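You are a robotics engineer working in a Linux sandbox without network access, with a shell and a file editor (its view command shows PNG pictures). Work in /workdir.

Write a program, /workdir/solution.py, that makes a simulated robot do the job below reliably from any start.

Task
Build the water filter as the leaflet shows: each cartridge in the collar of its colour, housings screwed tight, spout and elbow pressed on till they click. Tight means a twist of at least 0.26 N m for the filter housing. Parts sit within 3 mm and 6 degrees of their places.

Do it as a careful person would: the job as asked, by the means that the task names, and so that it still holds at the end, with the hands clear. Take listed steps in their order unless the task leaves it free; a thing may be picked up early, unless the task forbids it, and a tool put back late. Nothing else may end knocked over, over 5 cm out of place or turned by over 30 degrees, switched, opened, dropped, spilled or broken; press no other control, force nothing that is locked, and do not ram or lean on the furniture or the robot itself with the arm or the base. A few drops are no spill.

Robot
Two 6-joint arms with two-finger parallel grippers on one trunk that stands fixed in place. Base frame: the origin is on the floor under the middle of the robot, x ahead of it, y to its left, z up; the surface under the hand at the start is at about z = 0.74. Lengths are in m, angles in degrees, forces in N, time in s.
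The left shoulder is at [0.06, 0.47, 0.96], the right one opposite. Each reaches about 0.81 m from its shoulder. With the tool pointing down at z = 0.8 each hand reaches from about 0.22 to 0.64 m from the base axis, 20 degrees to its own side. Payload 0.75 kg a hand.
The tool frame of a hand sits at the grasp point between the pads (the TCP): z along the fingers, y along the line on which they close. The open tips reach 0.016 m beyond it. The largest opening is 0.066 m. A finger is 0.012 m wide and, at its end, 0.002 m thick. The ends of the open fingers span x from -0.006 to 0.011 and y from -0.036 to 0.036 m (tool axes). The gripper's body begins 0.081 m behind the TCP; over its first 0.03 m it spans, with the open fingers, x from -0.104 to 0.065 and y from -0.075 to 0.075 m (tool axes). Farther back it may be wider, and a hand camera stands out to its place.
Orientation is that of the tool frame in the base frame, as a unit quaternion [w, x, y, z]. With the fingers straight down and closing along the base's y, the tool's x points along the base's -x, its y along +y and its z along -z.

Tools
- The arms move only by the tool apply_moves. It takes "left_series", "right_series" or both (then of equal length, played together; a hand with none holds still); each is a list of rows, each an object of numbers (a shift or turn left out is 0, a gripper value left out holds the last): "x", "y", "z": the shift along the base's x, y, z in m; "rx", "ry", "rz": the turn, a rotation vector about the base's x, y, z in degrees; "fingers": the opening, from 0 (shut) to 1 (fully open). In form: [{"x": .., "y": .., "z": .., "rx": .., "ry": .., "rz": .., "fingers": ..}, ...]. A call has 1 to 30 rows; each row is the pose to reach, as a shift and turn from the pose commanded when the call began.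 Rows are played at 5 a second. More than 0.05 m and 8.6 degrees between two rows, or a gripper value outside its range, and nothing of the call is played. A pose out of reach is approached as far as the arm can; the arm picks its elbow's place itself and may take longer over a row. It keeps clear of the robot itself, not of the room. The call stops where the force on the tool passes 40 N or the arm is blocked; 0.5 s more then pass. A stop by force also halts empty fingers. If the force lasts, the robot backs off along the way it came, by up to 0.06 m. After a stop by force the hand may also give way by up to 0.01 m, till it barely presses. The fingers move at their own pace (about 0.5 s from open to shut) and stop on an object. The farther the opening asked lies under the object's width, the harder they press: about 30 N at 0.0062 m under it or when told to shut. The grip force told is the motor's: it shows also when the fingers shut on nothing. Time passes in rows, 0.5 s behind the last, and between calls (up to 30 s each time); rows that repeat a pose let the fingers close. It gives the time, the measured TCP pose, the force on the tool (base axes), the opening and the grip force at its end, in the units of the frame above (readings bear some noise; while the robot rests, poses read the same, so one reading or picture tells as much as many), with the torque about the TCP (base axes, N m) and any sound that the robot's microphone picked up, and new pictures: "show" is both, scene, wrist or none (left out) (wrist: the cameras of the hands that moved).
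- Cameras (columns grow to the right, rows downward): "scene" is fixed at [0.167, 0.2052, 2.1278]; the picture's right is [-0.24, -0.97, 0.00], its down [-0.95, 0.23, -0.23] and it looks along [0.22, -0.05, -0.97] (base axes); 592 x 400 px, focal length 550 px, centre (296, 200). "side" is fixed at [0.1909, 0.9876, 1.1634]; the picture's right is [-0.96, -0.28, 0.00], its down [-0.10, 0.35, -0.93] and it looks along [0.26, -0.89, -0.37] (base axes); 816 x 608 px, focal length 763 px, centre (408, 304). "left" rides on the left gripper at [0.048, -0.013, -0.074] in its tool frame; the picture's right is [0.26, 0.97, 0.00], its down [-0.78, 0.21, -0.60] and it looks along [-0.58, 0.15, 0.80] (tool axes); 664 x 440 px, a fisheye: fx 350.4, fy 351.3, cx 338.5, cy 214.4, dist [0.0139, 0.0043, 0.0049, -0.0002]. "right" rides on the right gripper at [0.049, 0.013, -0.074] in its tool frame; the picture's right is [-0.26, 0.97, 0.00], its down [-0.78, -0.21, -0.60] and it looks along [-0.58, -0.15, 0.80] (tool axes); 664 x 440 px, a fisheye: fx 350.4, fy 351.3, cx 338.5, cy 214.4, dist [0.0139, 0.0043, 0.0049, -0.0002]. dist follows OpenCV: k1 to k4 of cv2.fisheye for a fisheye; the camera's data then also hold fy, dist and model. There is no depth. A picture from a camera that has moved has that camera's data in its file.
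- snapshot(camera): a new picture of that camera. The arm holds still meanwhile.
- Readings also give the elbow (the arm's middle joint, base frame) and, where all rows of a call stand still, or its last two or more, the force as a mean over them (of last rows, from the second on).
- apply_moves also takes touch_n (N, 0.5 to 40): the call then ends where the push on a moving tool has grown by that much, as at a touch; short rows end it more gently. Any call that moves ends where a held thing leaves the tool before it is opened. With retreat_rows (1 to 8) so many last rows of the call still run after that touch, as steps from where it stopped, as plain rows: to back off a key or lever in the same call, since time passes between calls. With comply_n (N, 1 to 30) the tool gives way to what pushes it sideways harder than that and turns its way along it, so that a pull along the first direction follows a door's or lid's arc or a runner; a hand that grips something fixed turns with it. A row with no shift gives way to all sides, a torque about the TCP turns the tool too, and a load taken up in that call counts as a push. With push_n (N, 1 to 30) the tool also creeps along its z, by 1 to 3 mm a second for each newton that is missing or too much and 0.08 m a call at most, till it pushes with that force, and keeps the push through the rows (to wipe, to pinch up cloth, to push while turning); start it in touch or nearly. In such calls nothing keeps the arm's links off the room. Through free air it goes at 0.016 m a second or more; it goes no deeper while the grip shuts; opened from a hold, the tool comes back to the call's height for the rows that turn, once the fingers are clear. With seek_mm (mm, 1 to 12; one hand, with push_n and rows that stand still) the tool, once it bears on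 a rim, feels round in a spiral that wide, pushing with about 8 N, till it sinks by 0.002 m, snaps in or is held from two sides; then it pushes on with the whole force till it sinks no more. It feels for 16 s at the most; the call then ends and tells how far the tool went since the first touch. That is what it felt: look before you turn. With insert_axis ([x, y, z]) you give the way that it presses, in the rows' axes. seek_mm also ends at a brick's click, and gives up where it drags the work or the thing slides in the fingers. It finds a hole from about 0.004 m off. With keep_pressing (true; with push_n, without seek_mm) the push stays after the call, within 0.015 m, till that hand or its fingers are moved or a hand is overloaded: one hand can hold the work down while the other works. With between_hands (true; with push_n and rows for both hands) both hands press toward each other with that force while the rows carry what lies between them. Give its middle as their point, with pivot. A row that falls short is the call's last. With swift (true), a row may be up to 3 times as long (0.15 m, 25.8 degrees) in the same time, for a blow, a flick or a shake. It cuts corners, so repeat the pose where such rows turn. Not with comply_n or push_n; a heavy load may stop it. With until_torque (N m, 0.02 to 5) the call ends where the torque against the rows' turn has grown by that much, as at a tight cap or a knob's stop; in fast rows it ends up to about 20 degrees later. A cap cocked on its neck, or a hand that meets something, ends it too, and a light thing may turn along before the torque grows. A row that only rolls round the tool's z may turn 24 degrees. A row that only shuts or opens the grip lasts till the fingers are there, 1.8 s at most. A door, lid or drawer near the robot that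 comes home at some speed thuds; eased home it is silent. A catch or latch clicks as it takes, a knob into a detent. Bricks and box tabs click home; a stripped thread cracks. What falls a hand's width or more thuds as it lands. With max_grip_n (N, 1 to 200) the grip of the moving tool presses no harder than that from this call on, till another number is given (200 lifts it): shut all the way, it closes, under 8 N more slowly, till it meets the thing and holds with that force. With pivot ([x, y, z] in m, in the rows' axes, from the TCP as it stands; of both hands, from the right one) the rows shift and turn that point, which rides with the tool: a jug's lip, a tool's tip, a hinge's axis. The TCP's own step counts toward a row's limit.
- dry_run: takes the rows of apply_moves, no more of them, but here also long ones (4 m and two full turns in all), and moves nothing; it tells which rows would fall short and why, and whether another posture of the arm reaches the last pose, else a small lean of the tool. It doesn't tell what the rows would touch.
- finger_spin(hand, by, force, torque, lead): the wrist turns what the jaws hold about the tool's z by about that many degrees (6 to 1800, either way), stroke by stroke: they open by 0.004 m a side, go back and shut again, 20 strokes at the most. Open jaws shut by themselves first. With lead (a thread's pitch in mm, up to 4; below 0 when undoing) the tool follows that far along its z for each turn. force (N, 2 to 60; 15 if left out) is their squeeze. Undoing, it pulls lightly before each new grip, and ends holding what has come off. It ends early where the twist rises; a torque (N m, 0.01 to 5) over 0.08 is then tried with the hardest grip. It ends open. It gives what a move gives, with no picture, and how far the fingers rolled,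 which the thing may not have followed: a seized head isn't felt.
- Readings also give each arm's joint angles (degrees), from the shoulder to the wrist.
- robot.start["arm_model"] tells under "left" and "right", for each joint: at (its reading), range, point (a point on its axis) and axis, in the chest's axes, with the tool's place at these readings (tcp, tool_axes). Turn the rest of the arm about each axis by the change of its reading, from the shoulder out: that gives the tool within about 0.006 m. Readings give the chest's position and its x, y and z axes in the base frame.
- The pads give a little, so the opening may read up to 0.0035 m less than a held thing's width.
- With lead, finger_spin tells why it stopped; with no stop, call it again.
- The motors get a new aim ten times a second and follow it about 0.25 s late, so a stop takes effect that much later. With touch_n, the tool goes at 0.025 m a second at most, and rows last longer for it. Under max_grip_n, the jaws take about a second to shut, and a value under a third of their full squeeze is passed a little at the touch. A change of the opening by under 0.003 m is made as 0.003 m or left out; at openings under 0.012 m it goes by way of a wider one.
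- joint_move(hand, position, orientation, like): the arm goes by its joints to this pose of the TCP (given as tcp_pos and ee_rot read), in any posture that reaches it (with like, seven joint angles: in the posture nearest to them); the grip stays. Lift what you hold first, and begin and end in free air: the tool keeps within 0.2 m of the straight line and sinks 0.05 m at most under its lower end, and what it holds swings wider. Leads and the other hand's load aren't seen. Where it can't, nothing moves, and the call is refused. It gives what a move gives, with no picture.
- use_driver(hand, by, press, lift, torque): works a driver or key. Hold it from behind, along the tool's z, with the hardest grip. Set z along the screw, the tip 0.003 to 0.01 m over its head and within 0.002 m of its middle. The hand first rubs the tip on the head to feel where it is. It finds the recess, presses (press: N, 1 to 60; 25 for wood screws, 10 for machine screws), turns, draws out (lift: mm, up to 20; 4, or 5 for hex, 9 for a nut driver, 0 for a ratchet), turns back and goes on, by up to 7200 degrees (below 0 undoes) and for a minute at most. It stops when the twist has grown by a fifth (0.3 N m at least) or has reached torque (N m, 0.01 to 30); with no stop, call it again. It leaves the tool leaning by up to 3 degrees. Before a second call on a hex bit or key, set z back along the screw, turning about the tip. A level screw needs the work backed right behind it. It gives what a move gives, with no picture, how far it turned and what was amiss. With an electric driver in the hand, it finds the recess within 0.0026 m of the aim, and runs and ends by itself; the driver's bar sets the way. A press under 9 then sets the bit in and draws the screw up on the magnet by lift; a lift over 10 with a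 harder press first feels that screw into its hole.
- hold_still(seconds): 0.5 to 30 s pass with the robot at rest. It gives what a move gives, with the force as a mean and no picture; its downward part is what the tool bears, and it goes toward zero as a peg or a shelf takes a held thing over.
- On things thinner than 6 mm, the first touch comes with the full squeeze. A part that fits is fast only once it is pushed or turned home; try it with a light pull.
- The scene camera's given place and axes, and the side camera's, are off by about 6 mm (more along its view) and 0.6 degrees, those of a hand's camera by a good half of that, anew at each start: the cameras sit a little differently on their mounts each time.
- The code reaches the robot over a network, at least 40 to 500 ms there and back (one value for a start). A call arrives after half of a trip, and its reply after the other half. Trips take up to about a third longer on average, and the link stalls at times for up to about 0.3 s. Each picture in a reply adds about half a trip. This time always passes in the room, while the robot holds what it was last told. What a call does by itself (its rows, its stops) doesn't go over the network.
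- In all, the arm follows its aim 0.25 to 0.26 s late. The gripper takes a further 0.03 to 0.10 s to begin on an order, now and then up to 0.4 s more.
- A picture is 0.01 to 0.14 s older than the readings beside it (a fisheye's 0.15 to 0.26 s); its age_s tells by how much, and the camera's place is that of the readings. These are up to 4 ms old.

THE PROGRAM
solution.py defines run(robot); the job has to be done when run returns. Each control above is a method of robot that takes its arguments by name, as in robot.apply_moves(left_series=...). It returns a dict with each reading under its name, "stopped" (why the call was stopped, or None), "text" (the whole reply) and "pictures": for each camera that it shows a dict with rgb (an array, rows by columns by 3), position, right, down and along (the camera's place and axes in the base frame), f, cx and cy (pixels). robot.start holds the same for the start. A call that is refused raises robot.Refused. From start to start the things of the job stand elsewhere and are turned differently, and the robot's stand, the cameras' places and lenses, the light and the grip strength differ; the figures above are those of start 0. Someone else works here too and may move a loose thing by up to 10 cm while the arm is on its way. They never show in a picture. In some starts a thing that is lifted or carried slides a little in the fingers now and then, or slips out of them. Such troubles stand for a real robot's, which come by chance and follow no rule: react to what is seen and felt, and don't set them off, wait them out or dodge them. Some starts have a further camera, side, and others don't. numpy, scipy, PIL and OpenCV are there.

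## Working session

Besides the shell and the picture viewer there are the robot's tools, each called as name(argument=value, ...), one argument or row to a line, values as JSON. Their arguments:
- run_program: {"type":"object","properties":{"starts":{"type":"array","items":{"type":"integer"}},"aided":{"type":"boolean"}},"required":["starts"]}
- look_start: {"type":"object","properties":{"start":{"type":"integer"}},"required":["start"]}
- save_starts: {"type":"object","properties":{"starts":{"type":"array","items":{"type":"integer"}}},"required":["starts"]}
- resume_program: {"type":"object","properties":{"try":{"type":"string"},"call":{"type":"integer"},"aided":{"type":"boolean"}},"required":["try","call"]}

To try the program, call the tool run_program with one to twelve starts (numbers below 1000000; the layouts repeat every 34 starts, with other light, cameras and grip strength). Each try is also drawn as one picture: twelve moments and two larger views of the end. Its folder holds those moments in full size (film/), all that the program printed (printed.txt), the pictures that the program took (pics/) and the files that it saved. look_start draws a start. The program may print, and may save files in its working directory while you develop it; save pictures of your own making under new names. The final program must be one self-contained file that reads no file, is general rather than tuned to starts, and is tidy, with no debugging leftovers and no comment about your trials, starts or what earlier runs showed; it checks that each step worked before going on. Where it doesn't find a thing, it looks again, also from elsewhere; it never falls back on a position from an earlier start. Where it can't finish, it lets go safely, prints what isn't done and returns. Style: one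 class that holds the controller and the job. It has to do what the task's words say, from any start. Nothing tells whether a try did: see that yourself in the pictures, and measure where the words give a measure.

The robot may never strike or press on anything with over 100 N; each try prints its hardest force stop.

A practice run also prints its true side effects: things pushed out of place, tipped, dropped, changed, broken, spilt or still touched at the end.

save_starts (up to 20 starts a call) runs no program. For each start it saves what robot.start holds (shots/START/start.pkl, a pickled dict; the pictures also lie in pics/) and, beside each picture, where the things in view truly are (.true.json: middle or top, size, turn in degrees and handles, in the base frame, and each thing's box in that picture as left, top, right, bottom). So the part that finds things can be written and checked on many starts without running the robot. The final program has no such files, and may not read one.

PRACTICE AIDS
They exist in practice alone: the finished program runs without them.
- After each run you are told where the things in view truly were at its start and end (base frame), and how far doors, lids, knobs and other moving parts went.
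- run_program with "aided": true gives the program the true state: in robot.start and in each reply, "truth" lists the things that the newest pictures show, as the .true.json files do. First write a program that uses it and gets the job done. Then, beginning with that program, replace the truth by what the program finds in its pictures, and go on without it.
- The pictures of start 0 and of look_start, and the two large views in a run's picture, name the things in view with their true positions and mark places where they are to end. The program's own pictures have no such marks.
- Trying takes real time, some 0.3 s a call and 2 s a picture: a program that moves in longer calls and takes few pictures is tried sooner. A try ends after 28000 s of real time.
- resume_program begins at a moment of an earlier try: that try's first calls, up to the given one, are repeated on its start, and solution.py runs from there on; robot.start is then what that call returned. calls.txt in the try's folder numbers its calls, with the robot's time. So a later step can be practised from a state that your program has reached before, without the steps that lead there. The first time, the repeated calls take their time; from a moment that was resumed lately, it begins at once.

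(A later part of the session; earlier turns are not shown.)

View /workdir/dev/a.png

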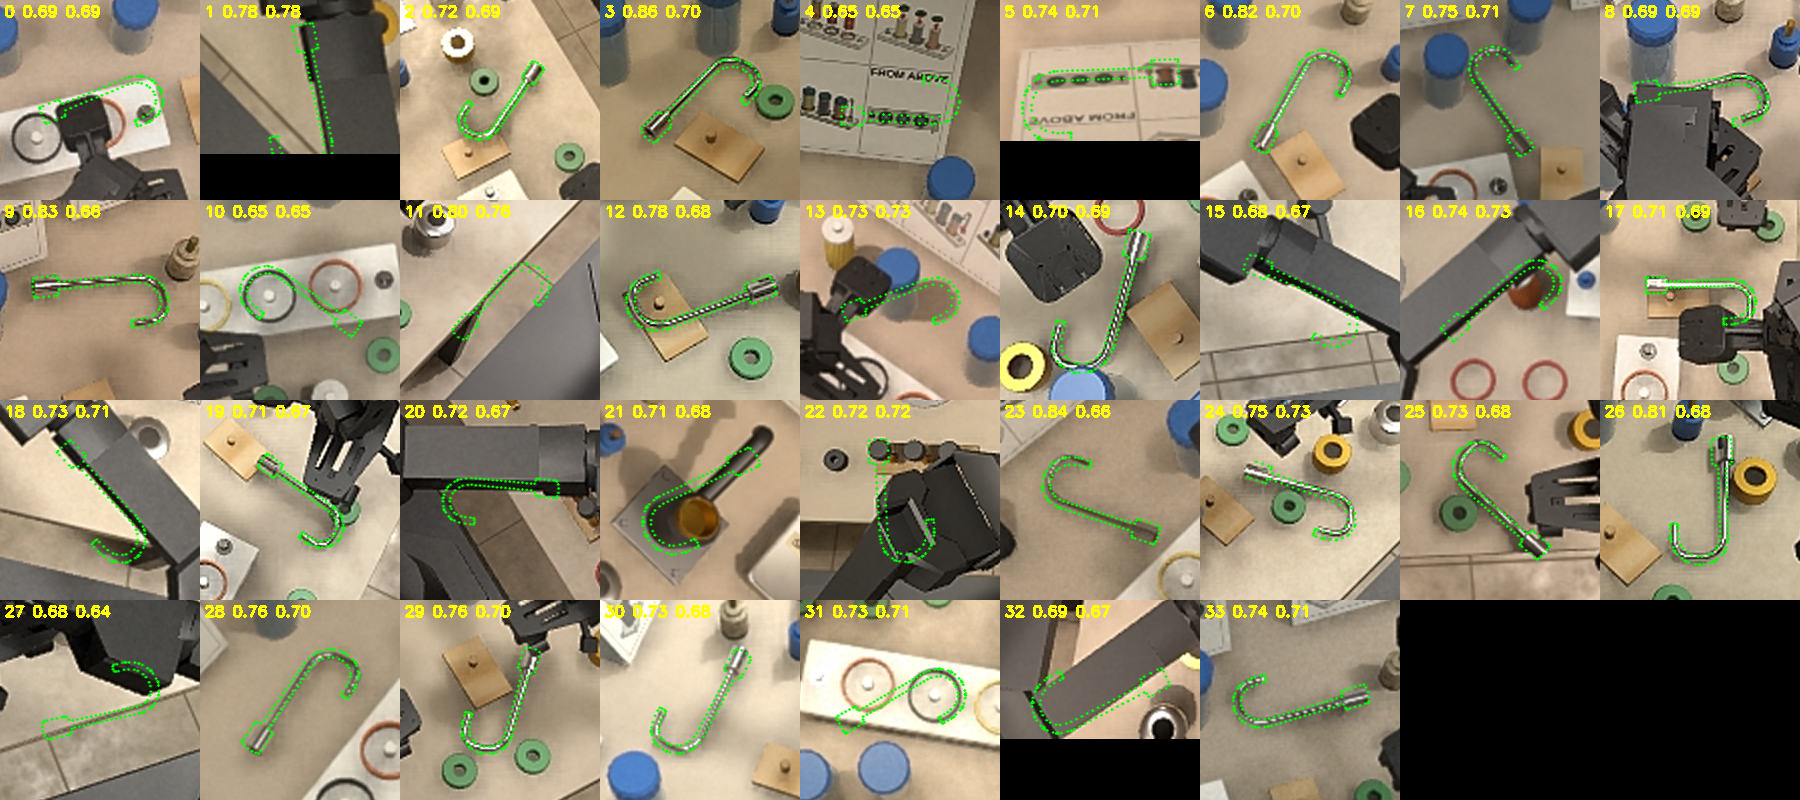

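```bash
cd /workdir && ls -la . src dev runs && cat src/a_geom.py
```

```text
.:
total 44
drwxr-xr-x  8 agent agent  4096 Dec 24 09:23 .
drwxr-xr-x 22 root  root   4096 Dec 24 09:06 ..
drwxr-xr-x  2 agent agent  4096 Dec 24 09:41 dev
drwxr-xr-x  2 agent agent  4096 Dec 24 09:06 pics
drwxr-xr-x  7 agent agent  4096 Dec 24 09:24 runs
drwxr-xr-x 36 agent agent  4096 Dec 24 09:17 shots
-rw-r--r--  1 agent agent 10530 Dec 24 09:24 solution.py
drwxr-xr-x  2 agent agent  4096 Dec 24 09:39 src
drwxr-xr-x  3 agent agent  4096 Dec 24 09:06 start0

dev:
total 7380
drwxr-xr-x 2 agent agent    4096 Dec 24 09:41 .
drwxr-xr-x 8 agent agent    4096 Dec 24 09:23 ..
-rw-r--r-- 1 agent agent 2045652 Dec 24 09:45 a.png
-rw-r--r-- 1 agent agent    4301 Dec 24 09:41 a_geom0.py
-rw-r--r-- 1 agent agent    2285 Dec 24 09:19 base0.py
-rw-r--r-- 1 agent agent    1772 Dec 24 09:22 col.py
-rw-r--r-- 1 agent agent    1892 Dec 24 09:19 e1.py
-rw-r--r-- 1 agent agent    2759 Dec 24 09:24 e2.py
-rw-r--r-- 1 agent agent   53543 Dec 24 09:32 fits.pkl
-rw-r--r-- 1 agent agent   50338 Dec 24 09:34 fits2.pkl
-rw-r--r-- 1 agent agent    1185 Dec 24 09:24 kin0.py
-rw-r--r-- 1 agent agent    1136 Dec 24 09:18 lay.py
-rw-r--r-- 1 agent agent    1344 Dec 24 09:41 lib.py
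-rw-r--r-- 1 agent agent 1395924 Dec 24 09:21 m0.png
-rw-r--r-- 1 agent agent 3892580 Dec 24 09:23 m1.png
-rw-r--r-- 1 agent agent     771 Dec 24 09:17 mont.py
-rw-r--r-- 1 agent agent     817 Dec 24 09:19 reach.py
-rw-r--r-- 1 agent agent     997 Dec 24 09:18 rect.py
-rw-r--r-- 1 agent agent     760 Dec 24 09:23 t1.py
-rw-r--r-- 1 agent agent    1189 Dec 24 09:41 t10.py
-rw-r--r-- 1 agent agent     626 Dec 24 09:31 t2.py
-rw-r--r-- 1 agent agent     729 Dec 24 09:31 t3.py
-rw-r--r-- 1 agent agent    2037 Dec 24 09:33 t4.py
-rw-r--r-- 1 agent agent    1555 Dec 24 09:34 t5.py
-rw-r--r-- 1 agent agent    1502 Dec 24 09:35 t6.py
-rw-r--r-- 1 agent agent    2912 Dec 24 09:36 t7.py
-rw-r--r-- 1 agent agent     761 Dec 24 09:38 t8.py
-rw-r--r-- 1 agent agent    2460 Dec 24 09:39 t9.py
-rw-r--r-- 1 agent agent    5451 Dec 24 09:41 v0.py

runs:
total 28
drwxr-xr-x 7 agent agent 4096 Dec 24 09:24 .
drwxr-xr-x 8 agent agent 4096 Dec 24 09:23 ..
drwxr-xr-x 3 agent agent 4096 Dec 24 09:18 003_start3
drwxr-xr-x 4 agent agent 4096 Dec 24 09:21 004_start0
drwxr-xr-x 4 agent agent 4096 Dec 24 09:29 005_start10
drwxr-xr-x 4 agent agent 4096 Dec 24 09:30 005_start2
drwxr-xr-x 4 agent agent 4096 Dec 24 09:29 005_start7

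src:
total 32
drwxr-xr-x 2 agent agent  4096 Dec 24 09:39 .
drwxr-xr-x 8 agent agent  4096 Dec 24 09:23 ..
-rw-r--r-- 1 agent agent  5313 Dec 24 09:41 a_geom.py
-rw-r--r-- 1 agent agent  1930 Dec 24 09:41 b_shapes.py
-rw-r--r-- 1 agent agent 11570 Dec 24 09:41 c_vision.py
import itertools
from types import SimpleNamespace

import cv2
import numpy as np
from scipy.spatial.transform import Rotation

DEG = np.pi / 180
MM = 0.001
UNITS = np.array([MM] * 3 + [DEG] * 3)
X, Y, Z = np.eye(3)

TABLE = 0.74
BENCH = np.array([0.49, 0.1, TABLE])        # middle of the part of the table that the hands reach
BENCH_REACH = np.array([0.3, 0.52])


# ---------------------------------------------------------------- geometry

def rot(vector):
    """Rotation matrix of a rotation vector in radians."""
    return cv2.Rodrigues(np.asarray(vector, float))[0]


def rotvec(matrix):
    return Rotation.from_matrix(matrix).as_rotvec()


def frame(position=(0, 0, 0), axes=np.eye(3)):
    pose = np.eye(4)
    pose[:3, :3], pose[:3, 3] = axes, position
    return pose


def inv(pose):
    return frame(-pose[:3, :3].T @ pose[:3, 3], pose[:3, :3].T)


def apply(pose, points):
    return np.asarray(points) @ pose[:3, :3].T + pose[:3, 3]


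def moved(pose, shift=(0, 0, 0), turn=(0, 0, 0), about=None):
    """The pose turned about a point (its own origin if none is given), then shifted."""
    about = pose[:3, 3] if about is None else about
    axes = rot(turn)
    return frame(about + axes @ (pose[:3, 3] - about) + shift, axes @ pose[:3, :3])


def gap(start, end):
    """Shift and rotation vector that lead from one pose to another."""
    return np.r_[end[:3, 3] - start[:3, 3], rotvec(end[:3, :3] @ start[:3, :3].T)]


def norm(vector):
    return np.linalg.norm(vector, axis=-1)


def unit(vector):
    return vector / (norm(vector)[..., None] + 1e-12)


def wrap(angle):
    return (angle + np.pi) % (2 * np.pi) - np.pi


def heading(vector):
    return np.arctan2(vector[1], vector[0])


def level(angle):
    """Horizontal unit vector with this heading."""
    return np.stack([np.cos(angle), np.sin(angle), 0 * angle], -1)


def swing(start, end):
    """Smallest rotation vector that turns one direction into another."""
    axis = np.cross(start, end)
    return unit(axis) * np.arctan2(norm(axis), start @ end)


def ramp(value, zero, one):
    return np.clip((value - zero) / (one - zero), 0, 1)


def tube(colour, start, end, radius, bore=0.0):
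    """A solid or hollow cylinder of one colour, given in millimetres. A shape is a list of these."""
    start, end = np.array(start) * MM, np.array(end) * MM
    pose = frame(start, rot(swing(Z, unit(end - start + 1e-9 * X))))
    return SimpleNamespace(colour=colour, radius=radius * MM, bore=bore * MM, length=norm(end - start),
                           pose=pose, into=inv(pose), ends=np.array([start, end]))


def upright(colour, bottom, top, radius, bore=0.0, x=0.0):
    return tube(colour, (x, 0, bottom), (x, 0, top), radius, bore)


def ray_hits(piece, eye, rays):
    """Distance along each ray to a tube, infinite where it is missed."""
    eye, rays = apply(piece.into, eye), rays @ piece.pose[:3, :3] + 1e-12
    ends = np.sort([-eye[2] / rays[:, 2], (piece.length - eye[2]) / rays[:, 2]], 0)
    flat = rays[:, 0] ** 2 + rays[:, 1] ** 2
    middle = -(rays[:, :2] @ eye[:2]) / flat
    miss = eye[:2] @ eye[:2] - middle ** 2 * flat
    outer, inner = (np.sqrt(np.maximum(r ** 2 - miss, 0) / flat) for r in (piece.radius, piece.bore))
    near = np.maximum(ends[0], middle - outer)
    near = np.where(abs(near - middle) < inner, middle + inner, near)
    return np.where((near < np.minimum(ends[1], middle + outer)) & (near > 0), near, np.inf)


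def rims(piece, eye, spacing):
    """Points and tangents of every line that may bound a tube as seen from the eye."""
    eye = apply(piece.into, eye)
    step = spacing * norm(eye - Z * piece.length / 2)
    points, tangents = [], []
    for radius, z in itertools.product({piece.radius, piece.bore} - {0}, (0, piece.length)):
        angles = np.linspace(0, 2 * np.pi, int(np.clip(6.3 * radius / step, 8, 120)), endpoint=False)
        points.append(radius * level(angles) + z * Z)
        tangents.append(level(angles + np.pi / 2))
    if norm(eye[:2]) > piece.radius:
        count = int(np.clip(piece.length / step, 1, 60))
        heights = (np.arange(count)[:, None] + 0.5) / count * piece.length
        for side in (-1, 1):
            angle = heading(eye) + side * np.arccos(piece.radius / norm(eye[:2]))
            points.append(piece.radius * level(angle) + heights * Z)
            tangents.append(np.tile(Z, (count, 1)))
    return apply(piece.pose, np.vstack(points)), np.vstack(tangents) @ piece.pose[:3, :3].T


def distance(shape, pose, points):
    """Distance from points to a shape, negative inside it."""
    points, least = apply(inv(pose), points), np.inf
    for piece in shape:
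        local = apply(piece.into, points)
        out = norm(local[..., :2])
        aside = np.maximum(out - piece.radius, piece.bore - out if piece.bore else -1)
        beyond = abs(local[..., 2] - piece.length / 2) - piece.length / 2
        least = np.minimum(least, np.hypot(aside.clip(0), beyond.clip(0)) + np.maximum(aside, beyond).clip(max=0))
    return least


def grid(centre, reach, step):
    """Level grid of points round a centre; the reach is one length, or one each for x and y."""
    xs, ys = (np.arange(-round(r / step), round(r / step) + 1) * step for r in np.broadcast_to(reach, 2))
    return centre + xs[:, None, None] * X + ys[:, None] * Y
```

```bash
cd /workdir && cat src/b_shapes.py && cat src/c_vision.py
```

```text
# ---------------------------------------------------------------- the parts

COLLARS = {"yellow": -0.082, "black": 0.0, "orange": 0.082}     # along the base, inlet to outlet
STUB = 0.143                                                    # inlet and outlet, from the base's middle
DECK = 0.026                                                    # top of the base's slab

BASE = [upright("blue", 26, 29.5, 12, x=-143), upright("blue", 29.5, 44.5, 6, x=-143)] + [
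    piece for colour, x in COLLARS.items() for piece in (
        upright(colour, 26, 36, 33.05, 28.4, x / MM), upright(colour, 36, 37.4, 33.05, 31.4, x / MM),
        upright("plain", 26, 44, 7, x=x / MM))]
SEAL = [upright("red", 1, 5, 28.05, 21.7)]
RING = [upright("green", 1.2, 10.8, 22.9, 8.2)]
HOUSING = [upright("glass", 0, 97, 25.8), upright("blue", 97, 116.8, 27.9)]
ELBOW = [upright("blue", 0, 29.8, 11.4), tube("blue", (0, 0, 21), (0, 26.3, 21), 4.5)]
CARTRIDGES = {colour: [upright("plain", 0, 5, 20.5), upright(colour, 5, 95, 19), upright("white", 95, 102, 19),
                       upright("white", 102, 111, 6.5)] for colour in COLLARS}
NECK = [(0, 0, 26)] + [(0, -28.5 + 28.5 * np.cos(a), 123 + 28.5 * np.sin(a))
                       for a in np.linspace(0, np.pi, 7)] + [(0, -57, 108)]
SPOUT = [upright("chrome", 0, 26, 11.5)] + [tube("chrome", a, b, 4.5) for a, b in zip(NECK, NECK[1:])]

# Straight edges of one finger in the tool frame, for a shut gripper, and its two convex pieces.
FINGER_EDGES = MM * np.array([[(9.1, 2.9, 15.3), (16.4, 17.7, -20.2)], [(0.6, -0.1, 16), (7.4, 0, 16)],
                              [(-20.4, 5.35, -38.7), (-1.5, 0.1, 14.2)]])
FINGER_PIECES = MM * np.array([
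    [(9, 0, 16), (9, 2.5, 16), (-1, 0, 16), (-1, 2.5, 16), (21, 5, -42), (21, 27, -42), (-23, 6, -45), (-23, 28, -45)],
    [(28, 5, -42), (28, 29, -42), (30, 6, -62), (30, 36, -62), (-23, 6, -45), (-23, 29, -45), (-25, 6, -70), (-25, 40, -70)]])


# ---------------------------------------------------------------- seeing

HUES = {"red": (32, 0.76), "orange": (56, 0.9), "yellow": (80, 0.75), "green": (164, 0.45)}   # hue, strength


def camera_pose(picture):
    axes = np.column_stack([picture["right"], picture["down"], picture["along"]])
    return frame(picture["position"], Rotation.from_matrix(axes).as_matrix())


def make_view(picture, pose, table_colour=None):
    """A picture with its camera's pose; colours are reckoned against that of the table."""
    raw = picture["rgb"].astype(np.float32)
    smooth = cv2.GaussianBlur(raw, (0, 0), 0.7)
    view = SimpleNamespace(picture=picture, pose=pose, maps={}, table_colour=table_colour,
                           light=cv2.GaussianBlur((raw / 255) ** 2.2 * 255, (0, 0), 0.7),
                           open=np.pad(np.ones(np.subtract(raw.shape[:2], 6), np.float32), 3))
    if table_colour is None:
        pixels = sample(smooth, project(view, grid(BENCH, BENCH_REACH * 0.8, 0.01))).reshape(-1, 3)
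        bright = pixels.mean(1)
        view.table_colour = np.median(pixels[bright >= 0.6 * np.percentile(bright, 90)], 0)
    view.log = np.log((smooth + 10) / (view.table_colour + 10))
    red, green, blue = np.moveaxis(view.log + np.float32([0.07, 0, -0.09]), 2, 0)
    view.chroma = np.dstack([red - green, (red + green) / 2 - blue])
    return view


def likeness(view, colour):
    """Map from 0 to 1 of how much each pixel looks like a material."""
    if colour not in view.maps:
        strength, bright = norm(view.chroma), np.exp(view.log.max(2))
        hue = np.arctan2(view.chroma[..., 1], view.chroma[..., 0])
        if colour in HUES:
            wanted, full = HUES[colour]
            width = (20 if colour == "green" else 9) * DEG
            found = ramp(abs(wrap(hue - wanted * DEG)), 2 * width, width) * ramp(strength / full, 0.27, 0.78)
        elif colour == "blue":
            found = ramp(abs(wrap(hue - 236 * DEG)), 40 * DEG, 20 * DEG) * ramp(strength, 0.22, 0.62)
        elif colour == "glass":
            found = ramp(view.chroma @ level(236 * DEG)[:2], -0.1, 0.12)
        elif colour == "black":
            found = ramp(bright, 0.75, 0.4) * ramp(strength, 0.45, 0.3)
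        elif colour == "white":
            found = ramp(bright, 0.6, 1.0) * ramp(strength, 0.4, 0.2) * (
                ramp(strength, 0.14, 0.05) + ramp(view.log.mean(2), 0, 0.3)) / 2
        else:
            found = ramp(roughness(view), 0.01, 0.09) * ramp(strength, 0.4, 0.25)
        view.maps[colour] = found.astype(np.float32)
    return view.maps[colour]


def roughness(view):
    """Relative change of brightness from pixel to pixel."""
    return cv2.GaussianBlur(np.hypot(*np.gradient(view.log.mean(2))), (0, 0), 0.8)


def project(view, points):
    lens = view.picture
    x, y, z = np.moveaxis((points - view.pose[:3, 3]) @ view.pose[:3, :3], -1, 0)
    if lens.get("model") == "fisheye":
        aside = np.hypot(x, y) + 1e-12
        angle = np.arctan2(aside, z)
        scale = angle * np.polyval([*lens["dist"][::-1], 1], angle ** 2) / aside
    else:
        scale = 1 / np.maximum(z, 1e-3)
    return np.stack([lens["cx"] + lens["f"] * scale * x, lens["cy"] + lens.get("fy", lens["f"]) * scale * y], -1)


def sample(image, pixels):
    places = pixels.reshape(-1, pixels.shape[-2], 2).astype(np.float32)
    return cv2.remap(image, places, None, cv2.INTER_LINEAR).reshape(pixels.shape[:-1] + image.shape[2:])


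def cover(view, corners):
    """Leave out of account whatever lies behind a convex thing."""
    share = np.linspace(0, 1, 5)[:, None, None, None]
    pixels = project(view, (share * corners + (1 - share) * corners[:, None]).reshape(-1, 3))
    hull = cv2.convexHull(pixels.round().astype(np.int32))
    cv2.fillConvexPoly(view.open, hull, 0)
    cv2.polylines(view.open, [hull], True, 0, 7)


def outline(shape, pose, eye, others=(), spacing=0.012):
    """Visible colour borders of a shape: points and outward normals in its own frame, and colours."""
    eye = apply(inv(pose), eye)
    lines = [rims(piece, eye, spacing) for piece in shape]
    points, tangents = np.vstack([line[0] for line in lines]), np.vstack([line[1] for line in lines])
    colours = np.repeat([piece.colour for piece in shape], [len(line[0]) for line in lines])
    rays, reach = unit(points - eye), norm(points - eye)
    normals = unit(np.cross(rays, tangents))
    beside = (rays + np.array([1e-4, -1e-4, 0.0004, -0.0004])[:, None, None] * normals / reach[:, None]).reshape(-1, 3)
    hits = np.array([ray_hits(piece, eye, beside) for piece in shape] + [np.full(len(beside), 9.0)])
    seen = np.array([piece.colour for piece in shape] + ["none"])[hits.argmin(0)].reshape(4, -1) == colours
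    keep = (seen[0] != seen[1]) & (seen[:2] == seen[2:]).all(0) & (colours != "plain")
    keep &= hits.min(0).reshape(4, -1)[:2].min(0) > reach - 0.004
    for other, other_pose in others:
        into = inv(other_pose) @ pose
        for piece in other:
            near = ray_hits(piece, apply(into, eye), beside[2 * len(rays):] @ into[:3, :3].T)
            keep &= near.reshape(2, -1).min(0) > reach
    normals[seen[0]] *= -1
    return points[keep], normals[keep], colours[keep]


def search(view, shape, rests, centre, reach, count=1, margin=0.0025, step=0.002):
    """Slide a shape over the table in each of its resting poses; gives the best few (score, pose)."""
    ends = np.array([apply(rest, piece.ends) for rest in rests for piece in shape]).reshape(-1, 3)
    border = int((norm(ends[:, :2]).max() + max(piece.radius for piece in shape) + margin) / step) + 2
    patch = (0.1 if ends[:, 2].max() > 0.06 else 0.5) * (view.pose[2, 3] - centre[2])
    patches = np.ceil(np.broadcast_to(reach, 2) / patch).astype(int)
    found = []
    for index in np.ndindex(*patches):
        middle = centre + np.append(((2 * np.array(index) + 1) / patches - 1) * reach, 0)
        spots = grid(middle, reach / patches + border * step, step)
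        scores, which = contrast(view, shape, rests, spots, border, margin)
        for _ in range(count):
            i, j = np.unravel_index(scores.argmax(), scores.shape)
            found.append((float(scores[i, j]), moved(rests[which[i, j]], spots[i + border, j + border])))
            cv2.circle(scores, (int(j), int(i)), int(0.03 / step), -1, -1)
    best = []
    for score, pose in sorted(found, key=lambda entry: -entry[0]):
        if all(norm(pose[:3, 3] - other[:3, 3]) > 0.028 for _, other in best):
            best.append((score, pose))
    return best[:count]


def contrast(view, shape, rests, spots, border, margin):
    """How well a shape's colours stand out inside its borders at each spot of a grid, and in which rest."""
    middle, step, eye = spots.mean((0, 1)), spots[1, 0, 0] - spots[0, 0, 0], view.pose[:3, 3]
    rows, columns = np.subtract(spots.shape[:2], 2 * border)
    layers = {}

    def probe(colour, point):
        key = colour, round(point[2] / 0.003)
        if key not in layers:
            pixels = project(view, spots + key[1] * 0.003 * Z)
            layers[key] = np.array([sample(image, pixels) for image in (likeness(view, colour), view.open)])
        i, j = border + np.round(point[:2] / step).astype(int)
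        return layers[key][:, i:i + rows, j:j + columns]

    best, which = np.full((rows, columns), -1, np.float32), np.zeros((rows, columns), int)
    for number, rest in enumerate(rests):
        points, normals, colours = outline(shape, moved(rest, middle), eye, spacing=0.004 / norm(eye - middle))
        total, seen = np.zeros((2, rows, columns), np.float32)
        for k in np.linspace(0, len(points) - 1, 70).astype(int) if len(points) else ():
            inner, outer = (probe(colours[k], apply(rest, points[k] + off * normals[k])) for off in (-0.003, margin))
            clear = inner[1] * outer[1]
            total += clear * (inner[0] - 0.7 * outer[0])
            seen += clear
        score = total / np.maximum(seen, 45)
        which[score > best] = number
        best = np.maximum(best, score)
    return best, which


def find_edges(view, points, normals, colours, span):
    """Look across each border for its edge: its pixel, its normal, whether in sight and whether found."""
    pixels = project(view, points)
    along = unit(project(view, points + 1e-4 * np.cross(normals, unit(points - view.pose[:3, 3]))) - pixels)
    across = along[:, ::-1] * [-1, 1]
    across *= np.sign(((project(view, points + 1e-4 * normals) - pixels) * across).sum(1))[:, None]
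    steps = np.arange(-span - 3, span + 3.1, 0.5)
    lines = pixels[:, None] + steps[:, None] * across[:, None]
    light = sum(sample(view.light, lines + k * along[:, None]) for k in (-1.2, 0, 1.2)) / 3
    slope = norm(light[:, 2:] - light[:, :-2])
    like = np.zeros(lines.shape[:2])
    for colour in set(colours):
        like[colours == colour] = sample(likeness(view, colour), lines[colours == colour])
    drop = (like[:, :-12] + like[:, 2:-10] - like[:, 10:-2] - like[:, 12:]) / 2
    drop *= sample(view.open, lines[:, 6:-6]) > 0.99
    best = (drop.clip(0, 0.6) * np.sqrt(slope[:, 5:-5]) * (1 - 0.3 * (steps[6:-6] / span) ** 2)).argmax(1)
    each = np.arange(len(best))
    peak = best + 3 + np.array([slope[each, best + k] for k in range(3, 8)]).argmax(0)
    before, top, after = (slope[each, peak + k] for k in (-2, 0, 2))
    offset = steps[peak + 1] + np.clip((before - after) / (before - 2 * top + after - 1e-6) / 2, -1, 1)
    in_sight = sample(view.open, pixels) > 0.99
    return pixels + offset[:, None] * across, across, in_sight, in_sight & (drop[each, best] > 0.2) & (top > 1.5)


def settle(misfit, start, spread, scale):
    """Robust least squares for misfits in pixels, with a prior of this spread about zero."""
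    state = np.array(start, float)
    for _ in range(4):
        now = misfit(state)
        slopes = np.array([(misfit(state + step) - now) * 1e5 for step in np.eye(len(state)) * 1e-5]).T
        weights = 1 / (1 + (now / scale) ** 2) * 300 / max(len(now), 60)
        state -= np.linalg.solve(slopes.T * weights @ slopes + np.diag(1 / spread ** 2),
                                 slopes.T * weights @ now + state / spread ** 2)
    return state


def fit(views, shape, pose, spread, others=(), about=None, spans=(10, 5, 2.5)):
    """Fit a shape's borders to the edges in some views; gives the pose and the share of border that agrees.

    The spread tells how far the pose may be off: three lengths in millimetres and three angles in degrees.
    """
    spread = np.multiply(spread, UNITS) + 1e-7
    state, marks, in_sight = np.zeros(6), [], 0

    def placed(change):
        return moved(pose, change[:3], change[3:], about)

    def misfit(change):
        return np.concatenate([((project(view, apply(placed(change), points)) - pixels) * across).sum(1)
                               for view, points, pixels, across in marks])

    for span in spans:
        marks, in_sight, now = [], 0, placed(state)
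        for view in views:
            points, normals, colours = outline(shape, now, view.pose[:3, 3], others)
            if len(points):
                pixels, across, seen, good = find_edges(view, apply(now, points), normals @ now[:3, :3].T, colours, span)
                marks.append((view, points[good], pixels[good], across[good]))
                in_sight += seen.sum()
        if sum(len(mark[1]) for mark in marks) < 8:
            return pose, 0.0
        state = settle(misfit, state, spread, span / 4)
    return placed(state), (abs(misfit(state)) < 1.5).sum() / max(in_sight, 25)
```

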